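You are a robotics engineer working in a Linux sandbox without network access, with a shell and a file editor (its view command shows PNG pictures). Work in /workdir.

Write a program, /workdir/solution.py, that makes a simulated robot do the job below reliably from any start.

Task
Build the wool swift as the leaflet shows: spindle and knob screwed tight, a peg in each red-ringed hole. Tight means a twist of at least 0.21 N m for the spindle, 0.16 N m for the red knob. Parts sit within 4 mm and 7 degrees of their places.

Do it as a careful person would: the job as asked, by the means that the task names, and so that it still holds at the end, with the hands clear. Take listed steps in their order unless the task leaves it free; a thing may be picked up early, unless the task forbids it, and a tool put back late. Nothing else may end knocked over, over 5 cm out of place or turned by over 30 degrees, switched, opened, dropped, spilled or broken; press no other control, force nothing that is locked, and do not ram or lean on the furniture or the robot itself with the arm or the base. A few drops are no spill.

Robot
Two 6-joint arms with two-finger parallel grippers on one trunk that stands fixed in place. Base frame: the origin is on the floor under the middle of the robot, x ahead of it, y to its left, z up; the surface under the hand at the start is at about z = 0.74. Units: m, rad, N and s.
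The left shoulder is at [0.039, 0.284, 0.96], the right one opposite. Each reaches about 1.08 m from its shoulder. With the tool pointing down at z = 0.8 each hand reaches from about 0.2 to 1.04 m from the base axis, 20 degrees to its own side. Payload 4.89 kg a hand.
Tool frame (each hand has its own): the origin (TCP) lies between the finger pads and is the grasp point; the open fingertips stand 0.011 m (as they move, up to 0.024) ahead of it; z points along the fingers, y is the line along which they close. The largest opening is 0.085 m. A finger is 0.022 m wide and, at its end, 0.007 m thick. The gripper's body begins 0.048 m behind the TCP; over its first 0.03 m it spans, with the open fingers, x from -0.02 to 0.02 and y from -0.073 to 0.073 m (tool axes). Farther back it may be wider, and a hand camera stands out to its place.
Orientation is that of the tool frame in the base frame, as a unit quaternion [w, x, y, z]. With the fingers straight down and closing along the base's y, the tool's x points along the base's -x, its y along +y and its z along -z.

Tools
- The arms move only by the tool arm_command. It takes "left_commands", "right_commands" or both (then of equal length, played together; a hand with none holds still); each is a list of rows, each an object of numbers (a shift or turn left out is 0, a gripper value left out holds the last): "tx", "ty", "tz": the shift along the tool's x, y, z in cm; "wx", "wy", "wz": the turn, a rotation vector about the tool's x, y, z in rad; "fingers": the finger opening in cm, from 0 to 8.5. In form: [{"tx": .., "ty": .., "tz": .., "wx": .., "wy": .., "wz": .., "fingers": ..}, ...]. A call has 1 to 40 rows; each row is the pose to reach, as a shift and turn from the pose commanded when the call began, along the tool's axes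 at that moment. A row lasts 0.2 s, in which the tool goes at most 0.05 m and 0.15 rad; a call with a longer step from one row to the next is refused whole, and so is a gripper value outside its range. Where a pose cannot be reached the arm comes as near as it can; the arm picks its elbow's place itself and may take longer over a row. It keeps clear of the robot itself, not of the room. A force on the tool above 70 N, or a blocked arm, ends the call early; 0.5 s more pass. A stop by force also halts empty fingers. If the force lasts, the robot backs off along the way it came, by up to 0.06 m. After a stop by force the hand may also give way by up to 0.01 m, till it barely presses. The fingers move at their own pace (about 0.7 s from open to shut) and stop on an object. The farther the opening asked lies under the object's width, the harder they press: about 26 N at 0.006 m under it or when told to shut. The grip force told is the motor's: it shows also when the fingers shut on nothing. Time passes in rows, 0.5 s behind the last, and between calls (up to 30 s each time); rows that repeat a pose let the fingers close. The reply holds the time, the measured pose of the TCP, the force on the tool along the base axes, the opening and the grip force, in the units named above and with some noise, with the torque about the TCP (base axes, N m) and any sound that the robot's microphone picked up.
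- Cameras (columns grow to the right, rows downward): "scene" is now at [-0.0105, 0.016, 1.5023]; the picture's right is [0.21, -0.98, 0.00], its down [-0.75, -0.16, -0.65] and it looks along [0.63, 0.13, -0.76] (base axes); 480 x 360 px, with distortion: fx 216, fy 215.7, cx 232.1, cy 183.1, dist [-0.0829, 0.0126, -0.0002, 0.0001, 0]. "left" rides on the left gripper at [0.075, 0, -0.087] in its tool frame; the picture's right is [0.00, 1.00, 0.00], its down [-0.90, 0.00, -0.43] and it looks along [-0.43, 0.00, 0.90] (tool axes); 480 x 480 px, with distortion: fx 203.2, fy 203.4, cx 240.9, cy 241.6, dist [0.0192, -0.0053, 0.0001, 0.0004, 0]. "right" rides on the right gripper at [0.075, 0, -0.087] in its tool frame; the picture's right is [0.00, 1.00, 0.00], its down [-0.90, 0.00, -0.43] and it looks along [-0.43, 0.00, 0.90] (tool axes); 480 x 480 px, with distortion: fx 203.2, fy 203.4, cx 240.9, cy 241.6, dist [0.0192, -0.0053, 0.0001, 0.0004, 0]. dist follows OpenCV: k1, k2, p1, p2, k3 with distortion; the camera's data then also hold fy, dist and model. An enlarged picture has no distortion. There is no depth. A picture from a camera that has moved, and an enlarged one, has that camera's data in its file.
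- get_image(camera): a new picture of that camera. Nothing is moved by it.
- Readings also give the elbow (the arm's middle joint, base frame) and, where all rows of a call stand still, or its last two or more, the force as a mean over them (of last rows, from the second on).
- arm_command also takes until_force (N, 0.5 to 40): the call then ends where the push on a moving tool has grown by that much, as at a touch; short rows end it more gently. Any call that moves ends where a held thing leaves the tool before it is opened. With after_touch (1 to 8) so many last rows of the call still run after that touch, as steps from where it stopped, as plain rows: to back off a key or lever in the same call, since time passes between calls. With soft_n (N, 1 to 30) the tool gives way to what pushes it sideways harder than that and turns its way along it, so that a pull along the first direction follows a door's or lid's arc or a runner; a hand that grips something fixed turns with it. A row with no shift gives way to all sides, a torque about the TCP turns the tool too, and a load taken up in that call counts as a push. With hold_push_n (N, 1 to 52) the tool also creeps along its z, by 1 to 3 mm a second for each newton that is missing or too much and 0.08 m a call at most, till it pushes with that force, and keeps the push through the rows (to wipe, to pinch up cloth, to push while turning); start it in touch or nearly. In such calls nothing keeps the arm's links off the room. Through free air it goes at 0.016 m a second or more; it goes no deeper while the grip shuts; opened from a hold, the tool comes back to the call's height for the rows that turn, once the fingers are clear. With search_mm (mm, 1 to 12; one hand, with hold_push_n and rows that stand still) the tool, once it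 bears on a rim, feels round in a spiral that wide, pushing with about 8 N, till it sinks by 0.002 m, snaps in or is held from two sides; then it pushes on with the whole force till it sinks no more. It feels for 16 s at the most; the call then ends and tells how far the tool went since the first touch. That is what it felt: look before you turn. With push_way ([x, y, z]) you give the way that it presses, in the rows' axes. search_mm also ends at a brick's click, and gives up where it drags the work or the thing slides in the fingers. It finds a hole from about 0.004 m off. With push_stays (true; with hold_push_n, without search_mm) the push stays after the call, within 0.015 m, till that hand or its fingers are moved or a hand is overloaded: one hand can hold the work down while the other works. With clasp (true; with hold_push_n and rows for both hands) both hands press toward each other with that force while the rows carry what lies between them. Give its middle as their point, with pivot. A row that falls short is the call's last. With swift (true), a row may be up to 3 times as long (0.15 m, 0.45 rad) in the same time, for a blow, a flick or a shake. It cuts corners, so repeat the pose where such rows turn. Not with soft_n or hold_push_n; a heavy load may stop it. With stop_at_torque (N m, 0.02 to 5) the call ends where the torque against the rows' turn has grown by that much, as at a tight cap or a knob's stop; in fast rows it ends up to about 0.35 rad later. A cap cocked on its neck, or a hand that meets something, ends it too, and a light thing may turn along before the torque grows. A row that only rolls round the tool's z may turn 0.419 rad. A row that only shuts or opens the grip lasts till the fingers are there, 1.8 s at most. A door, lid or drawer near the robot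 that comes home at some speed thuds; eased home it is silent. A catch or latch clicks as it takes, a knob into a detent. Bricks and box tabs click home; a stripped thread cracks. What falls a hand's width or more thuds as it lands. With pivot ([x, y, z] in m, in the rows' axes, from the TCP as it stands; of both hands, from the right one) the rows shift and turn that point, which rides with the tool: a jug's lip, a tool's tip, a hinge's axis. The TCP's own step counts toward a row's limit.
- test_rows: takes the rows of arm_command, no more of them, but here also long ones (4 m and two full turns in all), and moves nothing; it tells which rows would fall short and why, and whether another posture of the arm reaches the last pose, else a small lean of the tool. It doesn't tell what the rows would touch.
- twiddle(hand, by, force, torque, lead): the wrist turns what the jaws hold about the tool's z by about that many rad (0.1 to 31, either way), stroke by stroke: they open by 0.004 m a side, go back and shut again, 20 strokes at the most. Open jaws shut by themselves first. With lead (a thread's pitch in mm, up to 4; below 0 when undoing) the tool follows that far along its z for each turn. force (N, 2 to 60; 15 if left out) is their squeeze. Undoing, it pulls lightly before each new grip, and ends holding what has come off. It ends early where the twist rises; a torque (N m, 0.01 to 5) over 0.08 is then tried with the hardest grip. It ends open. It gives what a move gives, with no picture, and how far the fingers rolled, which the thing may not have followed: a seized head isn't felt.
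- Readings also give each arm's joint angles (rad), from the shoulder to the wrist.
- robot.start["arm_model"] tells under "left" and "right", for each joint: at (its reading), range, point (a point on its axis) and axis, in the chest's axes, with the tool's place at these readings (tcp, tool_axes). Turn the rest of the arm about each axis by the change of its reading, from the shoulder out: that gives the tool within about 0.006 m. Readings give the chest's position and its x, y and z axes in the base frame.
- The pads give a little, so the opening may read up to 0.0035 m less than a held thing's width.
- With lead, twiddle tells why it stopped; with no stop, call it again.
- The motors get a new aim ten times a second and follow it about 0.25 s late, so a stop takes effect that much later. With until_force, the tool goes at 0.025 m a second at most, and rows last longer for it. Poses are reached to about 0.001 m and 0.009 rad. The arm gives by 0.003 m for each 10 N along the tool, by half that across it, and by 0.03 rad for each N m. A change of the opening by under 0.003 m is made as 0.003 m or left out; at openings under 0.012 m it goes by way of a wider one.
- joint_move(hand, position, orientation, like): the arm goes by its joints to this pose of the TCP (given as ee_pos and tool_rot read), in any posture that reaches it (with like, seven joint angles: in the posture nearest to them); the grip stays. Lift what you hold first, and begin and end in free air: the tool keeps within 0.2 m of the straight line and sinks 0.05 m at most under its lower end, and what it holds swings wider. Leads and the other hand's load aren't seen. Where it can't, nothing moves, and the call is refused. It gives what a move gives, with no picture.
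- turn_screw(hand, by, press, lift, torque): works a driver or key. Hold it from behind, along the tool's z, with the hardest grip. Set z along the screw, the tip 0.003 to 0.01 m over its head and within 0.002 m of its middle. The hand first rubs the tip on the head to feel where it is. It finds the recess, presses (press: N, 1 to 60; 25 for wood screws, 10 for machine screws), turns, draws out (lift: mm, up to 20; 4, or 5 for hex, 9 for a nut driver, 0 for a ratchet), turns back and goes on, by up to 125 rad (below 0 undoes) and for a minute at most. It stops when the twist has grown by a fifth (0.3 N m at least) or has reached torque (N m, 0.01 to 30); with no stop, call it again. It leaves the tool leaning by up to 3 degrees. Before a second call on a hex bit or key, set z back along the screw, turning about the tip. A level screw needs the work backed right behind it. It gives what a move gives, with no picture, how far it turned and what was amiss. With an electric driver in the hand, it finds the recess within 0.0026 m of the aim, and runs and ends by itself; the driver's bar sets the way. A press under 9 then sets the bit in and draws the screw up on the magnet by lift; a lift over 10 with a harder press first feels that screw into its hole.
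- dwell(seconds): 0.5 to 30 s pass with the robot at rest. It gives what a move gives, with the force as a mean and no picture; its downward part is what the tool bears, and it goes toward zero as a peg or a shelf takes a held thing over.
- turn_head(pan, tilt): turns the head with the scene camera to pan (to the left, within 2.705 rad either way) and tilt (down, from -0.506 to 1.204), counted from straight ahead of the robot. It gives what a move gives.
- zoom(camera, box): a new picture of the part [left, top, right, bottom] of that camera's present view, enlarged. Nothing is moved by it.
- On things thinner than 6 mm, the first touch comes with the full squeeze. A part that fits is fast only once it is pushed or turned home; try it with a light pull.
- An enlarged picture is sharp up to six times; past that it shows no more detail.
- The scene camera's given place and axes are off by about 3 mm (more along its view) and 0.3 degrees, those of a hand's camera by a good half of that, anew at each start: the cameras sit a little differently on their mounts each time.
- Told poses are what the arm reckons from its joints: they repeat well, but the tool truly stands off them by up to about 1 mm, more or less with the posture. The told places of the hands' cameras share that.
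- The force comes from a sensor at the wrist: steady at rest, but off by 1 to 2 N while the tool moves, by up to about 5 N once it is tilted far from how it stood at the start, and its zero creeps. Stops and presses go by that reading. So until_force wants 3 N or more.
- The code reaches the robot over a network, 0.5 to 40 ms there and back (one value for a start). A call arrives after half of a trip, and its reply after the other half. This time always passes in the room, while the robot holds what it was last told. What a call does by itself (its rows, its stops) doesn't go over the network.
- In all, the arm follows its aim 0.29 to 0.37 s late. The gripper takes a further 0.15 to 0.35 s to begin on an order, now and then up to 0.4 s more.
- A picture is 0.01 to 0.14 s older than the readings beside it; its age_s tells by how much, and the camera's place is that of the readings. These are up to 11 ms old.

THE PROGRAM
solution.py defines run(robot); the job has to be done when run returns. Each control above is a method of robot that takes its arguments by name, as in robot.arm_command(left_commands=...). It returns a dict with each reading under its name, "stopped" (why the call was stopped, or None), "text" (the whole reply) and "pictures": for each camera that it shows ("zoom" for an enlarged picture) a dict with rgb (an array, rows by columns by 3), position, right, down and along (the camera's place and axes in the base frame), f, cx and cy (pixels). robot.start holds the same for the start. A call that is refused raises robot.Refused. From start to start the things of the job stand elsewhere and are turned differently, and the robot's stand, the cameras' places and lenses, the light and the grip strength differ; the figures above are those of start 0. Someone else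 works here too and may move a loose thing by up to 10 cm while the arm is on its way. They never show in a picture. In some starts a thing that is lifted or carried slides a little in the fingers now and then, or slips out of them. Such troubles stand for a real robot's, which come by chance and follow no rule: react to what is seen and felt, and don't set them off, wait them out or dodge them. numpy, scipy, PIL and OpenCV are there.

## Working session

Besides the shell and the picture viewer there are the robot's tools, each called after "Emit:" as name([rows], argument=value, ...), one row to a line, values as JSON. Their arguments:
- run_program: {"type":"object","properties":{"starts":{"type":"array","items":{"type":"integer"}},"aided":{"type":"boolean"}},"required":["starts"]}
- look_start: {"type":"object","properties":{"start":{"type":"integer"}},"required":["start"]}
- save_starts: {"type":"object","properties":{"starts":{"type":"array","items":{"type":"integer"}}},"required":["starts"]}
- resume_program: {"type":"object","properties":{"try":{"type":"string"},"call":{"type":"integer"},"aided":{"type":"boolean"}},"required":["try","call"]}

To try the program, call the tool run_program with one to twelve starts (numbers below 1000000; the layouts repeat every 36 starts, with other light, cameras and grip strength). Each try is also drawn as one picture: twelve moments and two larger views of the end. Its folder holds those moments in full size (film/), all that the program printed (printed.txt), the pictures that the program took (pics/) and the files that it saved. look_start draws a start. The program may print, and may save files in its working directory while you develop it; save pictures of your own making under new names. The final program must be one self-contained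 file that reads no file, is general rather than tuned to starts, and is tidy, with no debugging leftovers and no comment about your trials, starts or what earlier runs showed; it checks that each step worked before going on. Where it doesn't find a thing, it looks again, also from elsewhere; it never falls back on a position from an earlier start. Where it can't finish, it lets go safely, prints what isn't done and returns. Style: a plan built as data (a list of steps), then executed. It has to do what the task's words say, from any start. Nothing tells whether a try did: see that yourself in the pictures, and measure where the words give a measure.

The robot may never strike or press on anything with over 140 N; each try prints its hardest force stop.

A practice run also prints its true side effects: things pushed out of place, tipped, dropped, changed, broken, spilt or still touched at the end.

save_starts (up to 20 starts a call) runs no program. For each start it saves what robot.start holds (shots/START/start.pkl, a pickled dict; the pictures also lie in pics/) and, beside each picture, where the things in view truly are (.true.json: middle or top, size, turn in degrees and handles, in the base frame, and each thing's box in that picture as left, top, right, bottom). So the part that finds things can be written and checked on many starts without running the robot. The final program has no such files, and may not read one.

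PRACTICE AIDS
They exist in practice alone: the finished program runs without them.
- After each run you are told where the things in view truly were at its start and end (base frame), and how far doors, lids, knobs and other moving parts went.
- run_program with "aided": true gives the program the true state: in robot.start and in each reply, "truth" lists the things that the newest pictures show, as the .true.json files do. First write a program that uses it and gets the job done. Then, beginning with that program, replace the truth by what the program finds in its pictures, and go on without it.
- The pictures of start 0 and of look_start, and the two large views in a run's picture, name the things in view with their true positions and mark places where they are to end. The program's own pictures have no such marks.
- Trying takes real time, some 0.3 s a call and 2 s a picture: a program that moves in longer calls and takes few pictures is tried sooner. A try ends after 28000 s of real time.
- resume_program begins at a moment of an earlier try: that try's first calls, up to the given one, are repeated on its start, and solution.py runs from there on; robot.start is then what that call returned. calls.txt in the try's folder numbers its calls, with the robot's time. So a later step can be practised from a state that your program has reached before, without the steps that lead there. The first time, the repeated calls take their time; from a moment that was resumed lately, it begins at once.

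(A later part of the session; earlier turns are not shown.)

View /tmp/m.png

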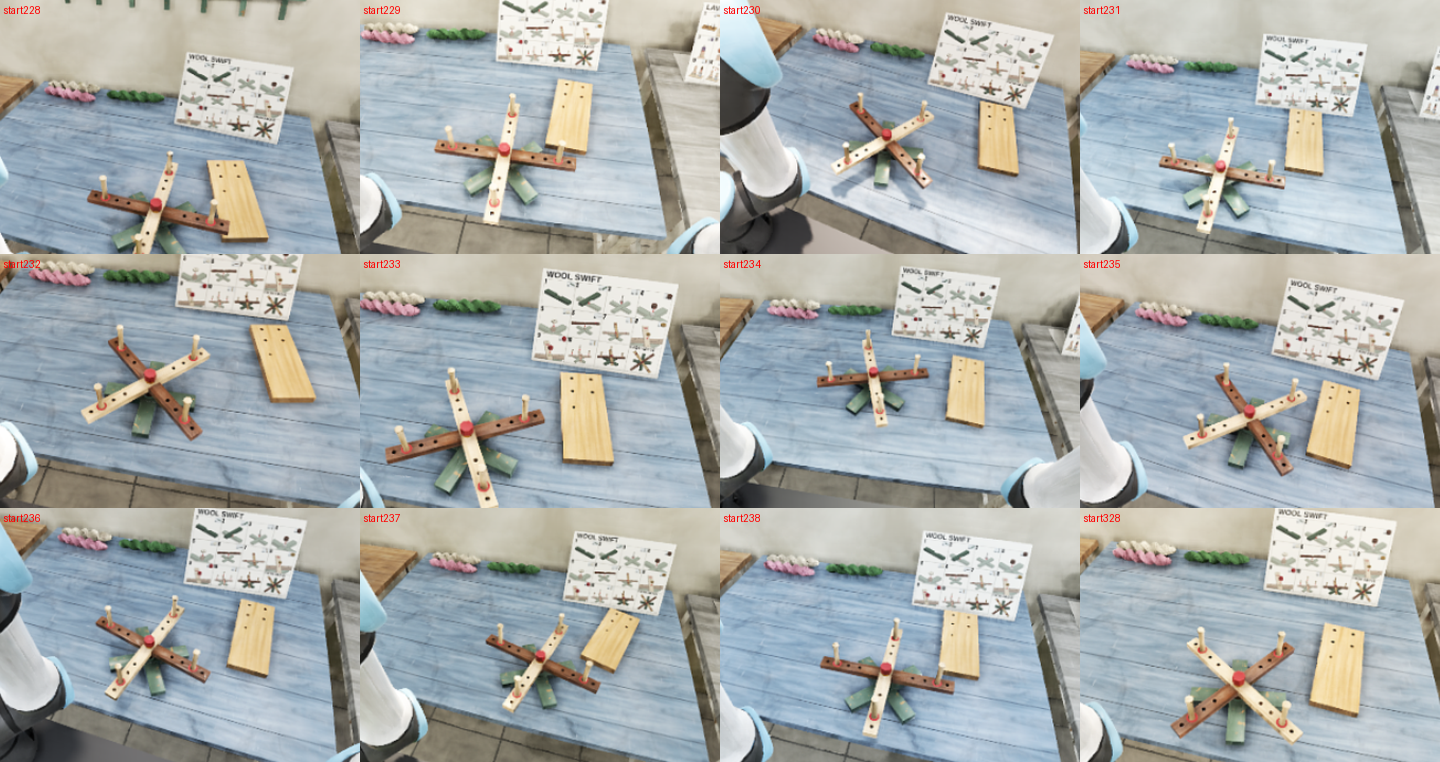

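View /tmp/n.png

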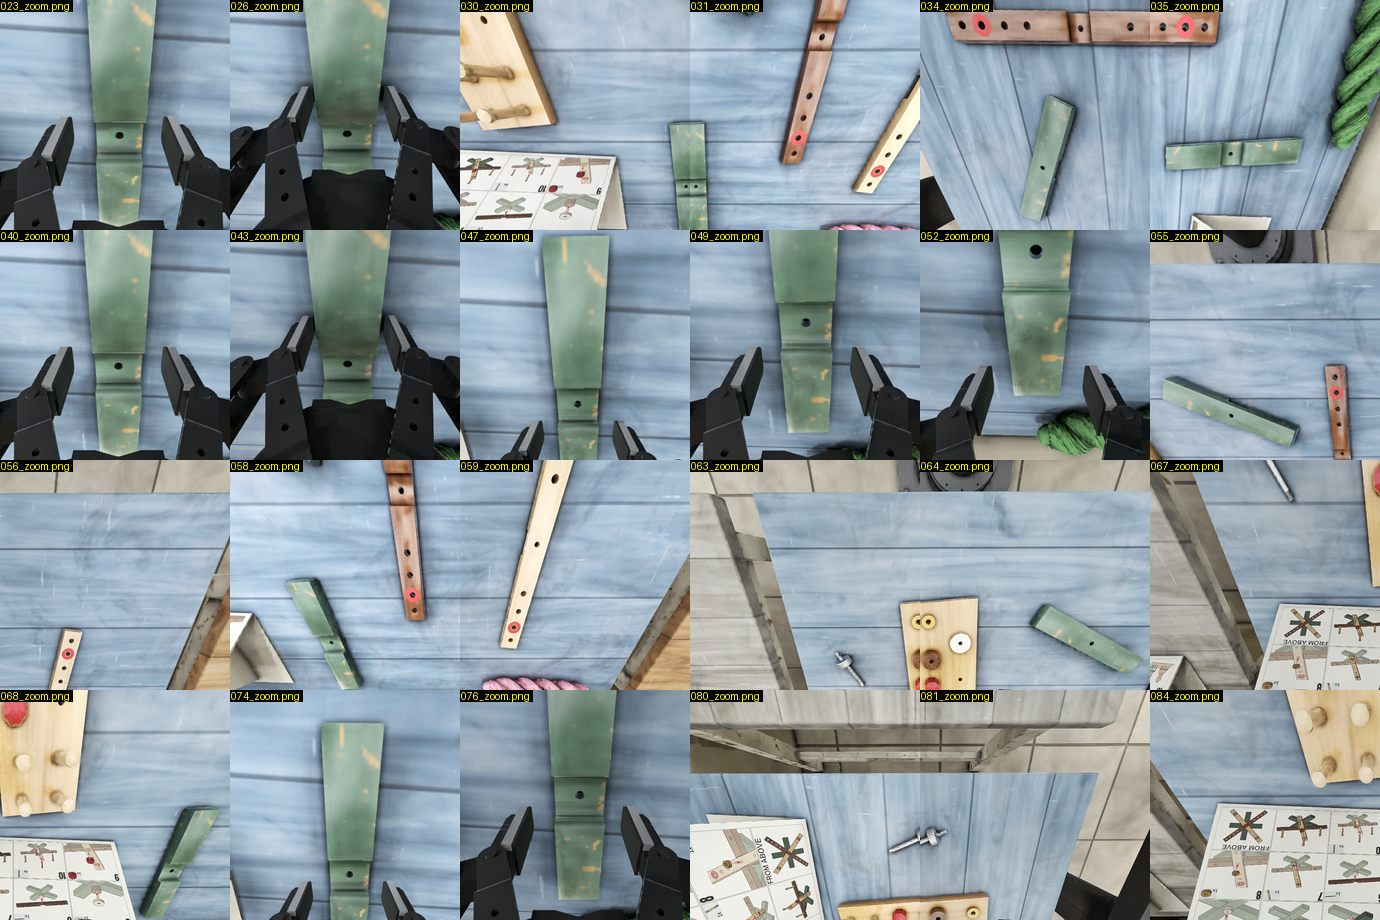

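```bash
cd /workdir && cat src/*.py | diff - solution.py && echo same && wc -l solution.py && python3 dev/lint.py | grep -v "unused local"; grep -n "def sees\|def shows_notch\|def whereabouts\|def grip\|def take\|def fetch\|def support" solution.py
```

```text
same
2244 solution.py
unknown attributes ['Refused', 'start', 'x']
long lines 0 of 2244
795:def shows_notch(pictures, pose, others):
1397:def grips(kind, pose, holds=None, floor=None, tilts=TILTS):
1688:    def whereabouts(self, part):
1755:    def sees(self, arm, part, reach=8):
1825:    def take(self, part, goals):
1887:    def grip(self, part, move):
1902:    def fetch(self, part, goals):
```

```bash
cd /workdir && ls src && wc -l src/*.py && cat dev/sv.py | head -60 && cat dev/t_lean.py | head -60
```

```text
a_geometry.py
b_models.py
c_vision.py
d_search.py
e_arm.py
f_bench.py
g_grips.py
h_moves.py
i_builder.py
j_plan.py
   204 src/a_geometry.py
   246 src/b_models.py
   204 src/c_vision.py
   198 src/d_search.py
   248 src/e_arm.py
   259 src/f_bench.py
   231 src/g_grips.py
   195 src/h_moves.py
   393 src/i_builder.py
    66 src/j_plan.py
  2244 total
exec(open('/workdir/dev/t_cast.py').read().split("if __name__")[0])
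exec(open('/workdir/dev/t_lean.py').read().split('\n',1)[1].split("def pic")[0])
def cast(run,name):
    f=f'/workdir/runs/{run}/pics/000_{name}'; d=json.load(open(f+'.json')); d['rgb']=np.array(Image.open(f+'.png').convert('RGB'))
    P=Picture(d,None,[]); tool=frame(P.told[:3,3]-carry(DOWN,(0.075,0,-0.087)))@DOWN; P.hand=[x.moved(tool) for x in hand_solids(0.085)]
    return P.colour_cast()
def survey_pics(run):
    M=mount_of(run); M[:3,3]=(0.075,0,-0.087); P=[]
    for name,ns in (('left',(4,5,7,8)),('right',(12,13,16,17))):
        c=cast(run,name)
        for n in ns:
            p=Picture(raw(run,n),None,[],c); tool=p.told@inverse(M); p.hand=[x.moved(tool) for x in hand_solids(0.085)]; P.append(p)
    return P
exec(open('/workdir/dev/off.py').read())
def mount_of(run):
    d=json.load(open(glob.glob(f'/workdir/runs/{run}/pics/000_left.json')[0]))
    M=np.eye(4); M[:3,3]=(0.075,0,-0.087); M[:3,:3]=np.array([[0,1,0],[-0.9,0,-0.43],[-0.43,0,0.9]]).T
    u,_,v=np.linalg.svd(M[:3,:3]); M[:3,:3]=u@v
    a=json.load(open(f'/workdir/runs/{run}/pics/000_left.json'))
    T=frame(a['position']); T[:3,:3]=np.stack([a['right'],a['down'],a['along']],-1)
    M[:3,:3]=DOWN[:3,:3].T@T[:3,:3]
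    return M
def pic(run,n,opening):
    d=data_of(run,n); P=Picture(d,np.eye(4),[]); tool=P.told@inverse(mount_of(run))
    P.hand=[s.moved(tool) for s in hand_solids(opening)]
    return P,tool
if __name__=='__main__':
  ims=[]
  for n in (369,386,424,462,464,503):
    P,tool=pic('044_start22',n,0.0175)
    load=frame(carry(tool,Z*9*MM)-Z*76*MM)
    pads=carry(tool,Z*15*MM)
    print(n,'tool z',tool[:3,2])
    for shift,turn in (((2,2,0),(0,1.5,0)),((8,3,8),(0,12,0)),((2,2,0),(12,12,0)),((4,2,4),(12,12,0))):
        t=time.time()
        f=match([P],[(PEG.shape,load)],[],pads,twists_of(tool,shift,turn),twists_of(tool,(0,0,0.3),(0.3,0,0.3)))
        rel=inverse(tool)@f.motion@tool
        print('  ',shift,turn,f'sup {f.support:.2f} turn',dg(turn_of(rel)),'tip',mm(carry(inverse(tool)@f.motion@load,-Z*15*MM)),'head',mm(carry(inverse(tool)@f.motion@load,Z*76*MM)),f'{time.time()-t:.2f}s')
        if turn==(12,12,0) and shift==(4,2,4): ims.append(draw(P,[(PEG.shape,f.motion@load)],k=0.8))
  save('/tmp/lean.png',grid(ims,3))
```

```bash
cd /workdir && cat src/i_builder.py
```

```text
# ---------------------------------------------------------------- handling the parts

@dataclass
class Seat:
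    """Where a part belongs, in mm and degrees: on which part and where in its frame, how far it sinks
    from the first touch, how far it is then screwed down, and which further parts show the place."""
    on: str
    place: tuple
    yaw: float = 0.0
    depth: float = 0.0
    thread: float = 0.0
    marks: tuple = ()


@dataclass
class Screwing:
    """How a part is screwed down: where it is held to spin it and to tighten it, how high its underside
    is on its axis in mm, and the twist in N m that makes it tight."""
    spin_hold: Hold
    tight_hold: Hold
    underside: float
    twist: float


LEAD = 1.25
TWIST_MARGIN = 0.17
PECKS = MM * np.array([1.2 * toward(angle) for angle in (0, 120, 240, 60, 180, 300)]
                      + [2.2 * toward(angle) for angle in range(30, 1100, 108)])


class Handler(Mover):
    """Picks parts up, puts them in place and turns them."""

    def __init__(self, robot):
        super().__init__(robot)
        self.planner = Planner(self.bench, self.arms)

    def take(self, part, goals):
        """Finds a part and picks it up. Tells the move that the grip was chosen for.
        If it is nowhere to be seen, the swift's arms are turned to show what they hid."""
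        for _ in self.whereabouts(part):
            if succeeds(self.approach, part, goals):
                move = self.planner.plan(part, goals()) or self.dislodge(part, goals)
                if self.grip(part, move):
                    return move
        if self.bench.is_under_arms(np.r_[part.lost_at[:2, 3], TABLE]):
            self.swing(lengthwise(self.bench["dark arm"].pose) + 45 * DEG)
        raise Trouble(f"the {part.name} was not found")

    def approach(self, part, goals, reach=8):
        """Brings a hand over a part, turned to take it if there is a grip, and notes exactly where the part is."""
        move = self.planner.plan(part, goals())
        if move:
            self.travel(move.arm, raised(move.tool, 0.05), move.opening)
        if not self.sees(move.arm if move else self.hover(part.pose), part, reach):
            raise Trouble(f"the {part.name} is not seen where it was expected")

    def dislodge(self, part, goals):
        """Makes room round a part until it can be taken. Tells the move."""
        remedies = [self.uncover, self.drag] if self.bench.is_under_arms(part.pose[:3, 3]) else [self.drag]
        for remedy in remedies * 4:
            remedy(part)
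            self.approach(part, goals, 12)
            move = self.planner.plan(part, goals())
            if move:
                return move
        raise Trouble(f"the {part.name} does not come clear")

    def uncover(self, part):
        """Turns the swift's arms so that a part on the table lies midway between two of them."""
        middle = carry(part.pose, part.kind.spots).mean(0)
        self.swing(bearing(middle - self.bench["spindle"].pose[:3, 3]) + 45 * DEG)

    def drag(self, part):
        """Draws a part a little way toward the open, with the shut fingertips."""
        arm, tool, stroke = self.planner.dragging(part)
        self.travel(arm, raised(tool, 0.02), fingers=0)
        touched = arm.feel(raised(tool, -5 * MM), step=2 * MM)
        pressed = raised(arm.aim, -1.5 * MM * touched)
        arm.play([pressed, *arm.leg(pressed, frame(stroke) @ pressed, 2 * MM)])
        arm.move(raised(arm.aim, 0.02), step=4 * MM)
        part.pose = frame(stroke * 0.7) @ part.pose

    def swing(self, heading, period=90 * DEG, slack=6 * DEG):
        """Turns the swift's arms until the dark one has a bearing, or one that is whole periods from it."""
        bars = [self.bench["dark arm"], self.bench["pale arm"]]
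        for _ in range(4):
            self.find_seat(self.hover(bars[0].pose), Seat("dark arm", (0, 0, 0), marks=("pale arm",)))
            centre, error = bars[0].pose[:3, 3], wrapped(heading - lengthwise(bars[0].pose), period)
            if abs(error) < slack:
                return
            arm, tool, angle = self.planner.swinging(bars, (error, error - np.copysign(period, error)))
            self.travel(arm, raised(tool, 0.035), ARM_SIDE.opening)
            self.clasp(arm, tool, ARM_SIDE, "swift's arm")
            arm.play([turned_about(tool, centre, Z * turn) for turn in spread(0, angle, 1.5 * DEG)])
            self.bench.shift(bars[0], turned_about(np.eye(4), centre, Z * angle))
            self.let_go(arm)
        raise Trouble("the arms do not stay at their angle")

    def grip(self, part, move):
        """Comes down on a part, shuts the fingers and lifts it. Tells whether it was still there."""
        arm, planned = move.arm, inverse(move.tool) @ part.pose
        self.travel(arm, raised(move.tool, 0.03), move.opening)
        blocked = arm.feel(move.tool, step=4 * MM) and gap(arm.pose, move.tool) > 3 * MM
        if blocked or not self.sees(arm, part, 4):
            arm.move(raised(move.tool, 0.05))
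            return False
        arm.shut_on(move.width, part.name)
        offset = (inverse(arm.pose) @ part.pose - planned)[:3, 3]
        arm.held, arm.grasp = part, frame(offset * (1, 0, 1)) @ planned
        arm.move(raised(arm.aim, 0.035), step=0.008)
        arm.check_load()
        return True

    def fetch(self, part, goals):
        """Picks a part up with a grip that suits its goal, setting it down and taking it anew if need be."""
        for _ in range(4):
            move = self.take(part, goals)
            if move.is_last:
                return move
            self.lay(move.arm, move.goal)
        raise Trouble(f"no good grip on the {part.name} was found")

    def lay(self, arm, goal):
        """Sets the held part down on the table."""
        self.travel(arm, raised(goal, 0.03) @ inverse(arm.grasp))
        self.check_grasp(arm, self.close_up(arm, goal[:3, 3], 0.07))
        arm.feel(raised(goal, 0.012) @ inverse(arm.grasp), raised(goal, -0.012) @ inverse(arm.grasp))
        arm.check_load()
        if arm.load[2, 3] - goal[2, 3] > LEAD_OF_TIPS + 2 * MM:
            raise Trouble(f"something is in the way of the {arm.held.name}")
        arm.held.pose = raised(arm.load, goal[2, 3] - arm.load[2, 3])
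        self.let_go(arm)

    def relocate(self, part, goals):
        """Takes a part to another place on the table, and checks that it lies there."""
        move = self.fetch(part, goals)
        self.lay(move.arm, move.goal)
        if not self.sees(move.arm, part):
            part.lose(part.pose)
            raise Trouble(f"the {part.name} does not lie where it was put")

    def let_go(self, arm):
        """Opens the fingers and rises until they are clear of the part and of the spindle."""
        arm.release()
        if arm is self.holder:
            self.holder = None
        arm.move(arm.within_reach(raised(arm.aim, max(self.bench.top_near(arm.pose) + 0.05 - arm.pose[2, 3], 0.03))),
                 step=0.015)

    def seat_pose(self, seat, height=0.0):
        """The pose of a part in its seat, or so many mm above it."""
        return self.bench[seat.on].pose @ frame(np.array(seat.place) * MM + Z * height * MM, Z * seat.yaw * DEG)

    def find_seat(self, arm, seat, cover=()):
        """Looks at a seat that some solids may cover, and notes exactly where it is. Tells the picture."""
        marks = [self.bench[name] for name in (seat.on, *seat.marks)]
        centre = marks[0].pose[:3, 3]
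        picture = self.close_up(arm, np.r_[self.seat_pose(seat)[:2, 3], centre[2]], 0.065)
        if arm.held:
            self.check_grasp(arm, picture)
        if not self.track(picture, marks, centre, ((4, 2), (4, 20), (12, 12)), cover):
            raise Trouble(f"the {seat.on} is not where it was")
        return picture

    def insert(self, arm, seat, goal):
        """Lowers the held part into its seat, turned as the goal is, and looks again if it does not go in."""
        def tool(height):
            return self.seat_pose(seat, seat.thread + height) @ turn @ inverse(arm.grasp)

        turn = inverse(self.seat_pose(seat, seat.thread)) @ goal
        self.travel(arm, tool(seat.depth + 14))
        for _ in range(3):
            self.find_seat(arm, seat)
            if gap(arm.pose, tool(seat.depth + 14)) > 6 * MM:
                self.travel(arm, tool(seat.depth + 14))
                self.find_seat(arm, seat)
            arm.settle(tool(seat.depth + 5))
            if self.lower(arm, tool(0), min(2.5, seat.depth / 2) * MM):
                return
            arm.move(tool(seat.depth + 14), step=0.005)
        raise Trouble(f"the {arm.held.name} does not go in")

    def lower(self, arm, goal, slack):
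        """Lowers the hand to a goal, coaxing its part on wherever it catches. Tells whether it got down."""
        beside, caught_at, tries = np.zeros(3), np.inf, None
        while beside is not None:
            arm.feel(frame(beside - Z * 3 * MM) @ goal, step=2 * MM)
            arm.check_load()
            height = arm.pose[2, 3] - goal[2, 3]
            if height < slack:
                return True
            if height < caught_at - 1.5 * MM:
                caught_at, tries = height, self.coax(arm, raised(goal, height), beside)
            beside = next(tries, None)
        return False

    @staticmethod
    def coax(arm, caught, beside):
        """Tries to free a part from a rim, and yields where to press next. A tip is lifted and set down close by.
        A bore is rubbed along a star with a light push, so that it passes over the middle of its shaft."""
        if arm.held.kind.has_tip:
            for peck in beside + PECKS:
                arm.play([frame(peck + Z * 2 * MM) @ caught] * 2)
                yield peck
            return
        for radius, first in ((1.2, 0), (2.2, 0), (1.6, 22)):
            star = [toward(first + 135 * tip) * radius * MM for tip in range(9)] + [beside]
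            arm.play([frame(point - Z * 1.2 * MM) @ caught for point in star for _ in range(2)])
            yield beside

    def confirm(self, arm, part, seat):
        """Looks whether a part is in its seat, and counts it as built if so."""
        seated = Part(part.name, part.kind, self.seat_pose(seat, seat.thread))
        picture = self.find_seat(arm, seat, seated.solids())
        goal = seated.pose = self.seat_pose(seat, seat.thread)
        if not self.track(picture, [seated], goal[:3, 3], ((4,),)) or gap(seated.pose, goal) > 2.5 * MM:
            raise Trouble(f"the {part.name} does not sit in its place")
        part.pose, part.built = goal, True

    def clasp(self, arm, tool, hold, name):
        """Comes down on a part that stays where it is, and shuts the fingers."""
        arm.settle(raised(tool, 0.03))
        if arm.feel(tool, step=3 * MM) and gap(arm.pose, tool) > 3 * MM:
            raise Trouble(f"the {arm.side} hand met something on its way to the {name}")
        arm.rest_moment = arm.moment(self.bench["lower foot"].pose[:3, 3])
        arm.shut_on(hold.width * MM, name)

    def steady(self):
        """The left hand takes the end of a foot, so that the swift cannot turn along."""
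        arm, feet = self.left, [self.bench["lower foot"], self.bench["upper foot"]]
        self.travel(arm, raised(self.planner.steadying(arm, feet), 0.05), FOOT_END.opening)
        if not self.track(self.close_up(arm, feet[0].pose[:3, 3], 0.11), feet, feet[0].pose[:3, 3], enough=0.4):
            raise Trouble("the feet are not where they were")
        tool = self.planner.steadying(arm, feet)
        self.travel(arm, raised(tool, 0.035))
        self.holder = arm
        self.clasp(arm, tool, FOOT_END, "foot")

    def clasp_to_turn(self, part, seat, hold, underside, tilts):
        """The right hand takes a screwed part."""
        arm, planned_at = self.right, part.pose[:3, 3]
        tool = self.planner.turning(arm, part, hold, underside, tilts, self.obstacles(arm, part))
        self.travel(arm, raised(tool, self.bench.top_near(part.pose) + 0.04 - tool[2, 3]), hold.opening)
        self.find_seat(arm, seat)
        self.clasp(arm, frame(part.pose[:3, 3] - planned_at) @ tool, hold, part.name)

    def spin_down(self, part, seat):
        """Spins a part in the right hand's fingers with a light grip, until the twist rises or it should be down.
        Tells whether it is about down."""
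        seated = self.seat_pose(seat)[2, 3]
        turns = max((part.pose[2, 3] - seated) / (LEAD * MM) + 0.5, 1.5)
        while turns > 0.05:
            reply = self.link.call("twiddle", hand="right", by=min(turns * 2 * np.pi, 30.0), force=15, lead=LEAD)
            self.right.lose_aim()
            rolled = reply.get("fingers rolled", 0.0) / (2 * np.pi)
            turns -= rolled
            part.pose = raised(part.pose, -min(rolled * LEAD * MM, part.pose[2, 3] - seated))
            if reply["stopped"] or rolled < 0.02:
                break
        return part.pose[2, 3] - seated < 1.5 * MM

    def tighten(self, part, twist):
        """Turns the gripped part in small steps until it resists with well over the twist, or the stroke ends.
        Tells whether it took the twist."""
        arm, centre = self.right, part.pose[:3, 3]
        start, felt, taken = arm.aim, 0.0, 0.0
        for angle in spread(0, STROKE, 3 * DEG)[1:]:
            arm.play([turned_about(start, centre, -Z * angle)])
            before, felt = felt, arm.moment(centre) - arm.rest_moment
            taken = max(taken, min(before, felt))
            if taken > twist + TWIST_MARGIN:
                break
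        return taken > twist + TWIST_MARGIN / 3

    def lay_aside(self, arm):
        """Sets the held part down at a free place; a peg goes back into its hole in the board."""
        part = arm.held
        part.pose = arm.load
        rise = self.bench.top_near(part.pose, part) + 0.015 - part.skin()[:, 2].min()
        arm.move(raised(arm.aim, max(rise, 0.01)), step=0.006)
        if part.kind is not PEG:
            return self.lay(arm, self.planner.aside(arm))
        seat = Seat("parts board", ON_BOARD[part.name][1], 0, 15)
        goal = self.planner.release_at(arm, self.seat_pose(seat))[1]
        if goal is None:
            raise Trouble(f"there is no room to put the {part.name} back")
        self.insert(arm, seat, goal)
        self.let_go(arm)

    def free(self, arm):
        """Empties a hand. Its part is laid aside or, failing that, lowered gently onto what is under it."""
        part = arm.held
        if part and arm.is_loaded and succeeds(self.lay_aside, arm):
            return
        if arm.held:
            if arm.is_loaded:
                arm.feel(raised(arm.aim, TABLE - 0.01 - carry(arm.load, part.kind.shape.skin)[:, 2].min()))
            part.lose(arm.load)
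        self.let_go(arm)

    def recover(self):
        """Frees both hands after a trouble, and looks where the swift now stands. Tells whether they are free."""
        for arm in sorted((self.right, self.left), key=lambda each: each.held is None):
            any(succeeds(self.free, arm) for _ in range(2))
        are_free = not any(arm.open_to for arm in self.arms)
        if are_free and self.bench["lower foot"].built:
            succeeds(self.find_swift)
        return are_free


class Builder(Handler):
    """The skills that the plan's steps call."""

    def survey(self):
        pictures = []
        for views in SURVEYS:
            pictures += self.overview(views)
            missing = self.bench.read_survey(pictures)
            if not missing:
                return
        raise Trouble(f"not found: {', '.join(missing)}")

    def make_room(self, name):
        """Lays a part aside if it takes the only good room for the swift."""
        part = self.bench[name]
        cost, site = self.bench.choose_site(*self.arms, part)
        if site is None or (part.pose is not None and self.bench.choose_site(*self.arms)[0] < cost + 2.5):
            return
        places = self.bench.free_places(part, site, part.kind.rests, [drum(140, -13, 13).moved(site)])
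        best = [pose for _, pose in sorted(places, key=lambda place: place[0])[:40]]
        self.relocate(part, lambda: [goal for pose in best for goal in self.planner.same_rest(part, pose)])

    def found(self, name):
        """Lays the first part at a site with room for the whole swift."""
        part, site = self.bench[name], self.bench.choose_site(*self.arms)[1]
        if site is None:
            raise Trouble("there is no room on the table to build the swift")
        self.relocate(part, lambda: alike(part.kind, site))
        part.built = True

    def calibrate(self, name):
        """Finds how each hand's camera sits, from views of one part with the wrist rolled differently."""
        part = self.bench[name]
        for arm in sorted(self.arms, key=lambda each: gap(each.pose, part.pose)):
            above = arm.overhead(part.pose[:3, 3] + Z * 0.085)
            pictures = []
            for roll in (-135, -45, 45, 135):
                self.travel(arm, above @ spin(Z * roll * DEG), fingers=85 * MM)
                pictures.append(self.close_up(arm, part.pose[:3, 3], 0.11))
            arm.correction = mount_correction(pictures, part.kind.shape, part.pose, self.bench.solids(part))
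        if not self.sees(arm, part):
            raise Trouble(f"the {name} is not where it was")

    def fit(self, name, seat):
        """Puts a part in its seat, and checks that it stays there."""
        part = self.bench[name]
        lost_there = part.pose is None and gap_across(part.lost_at, self.seat_pose(seat)) < 0.04
        if lost_there and succeeds(self.confirm, self.hover(self.seat_pose(seat)), part, seat):
            return
        move = self.fetch(part, lambda: alike(part.kind, self.seat_pose(seat, seat.thread)))
        self.insert(move.arm, seat, move.goal)
        self.let_go(move.arm)
        part.lose(part.pose)
        self.confirm(move.arm, part, seat)

    def screw(self, name, seat, how):
        """Screws a part down and tightens it, while the other hand holds the feet."""
        part, is_tight = self.bench[name], False
        self.steady()
        for _ in range(4):
            self.clasp_to_turn(part, seat, how.spin_hold, how.underside, TILTS[:1])
            is_down = self.spin_down(part, seat)
            self.let_go(self.right)
            if is_down:
                tilts = TILTS[:1] if how.tight_hold is how.spin_hold else TILTS[:5]
                self.clasp_to_turn(part, seat, how.tight_hold, how.underside, tilts)
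                is_tight = self.tighten(part, how.twist)
                self.let_go(self.right)
            if is_tight:
                part.pose = self.seat_pose(seat)
                return self.let_go(self.holder)
        raise Trouble(f"the {name} does not get tight")

    def align(self, seat):
        """Turns the swift's arms back to their angle over the feet, if they have spun."""
        self.swing(lengthwise(self.seat_pose(seat)), np.pi, 3 * DEG)

    def withdraw(self):
        for arm in self.arms:
            self.park(arm)
```

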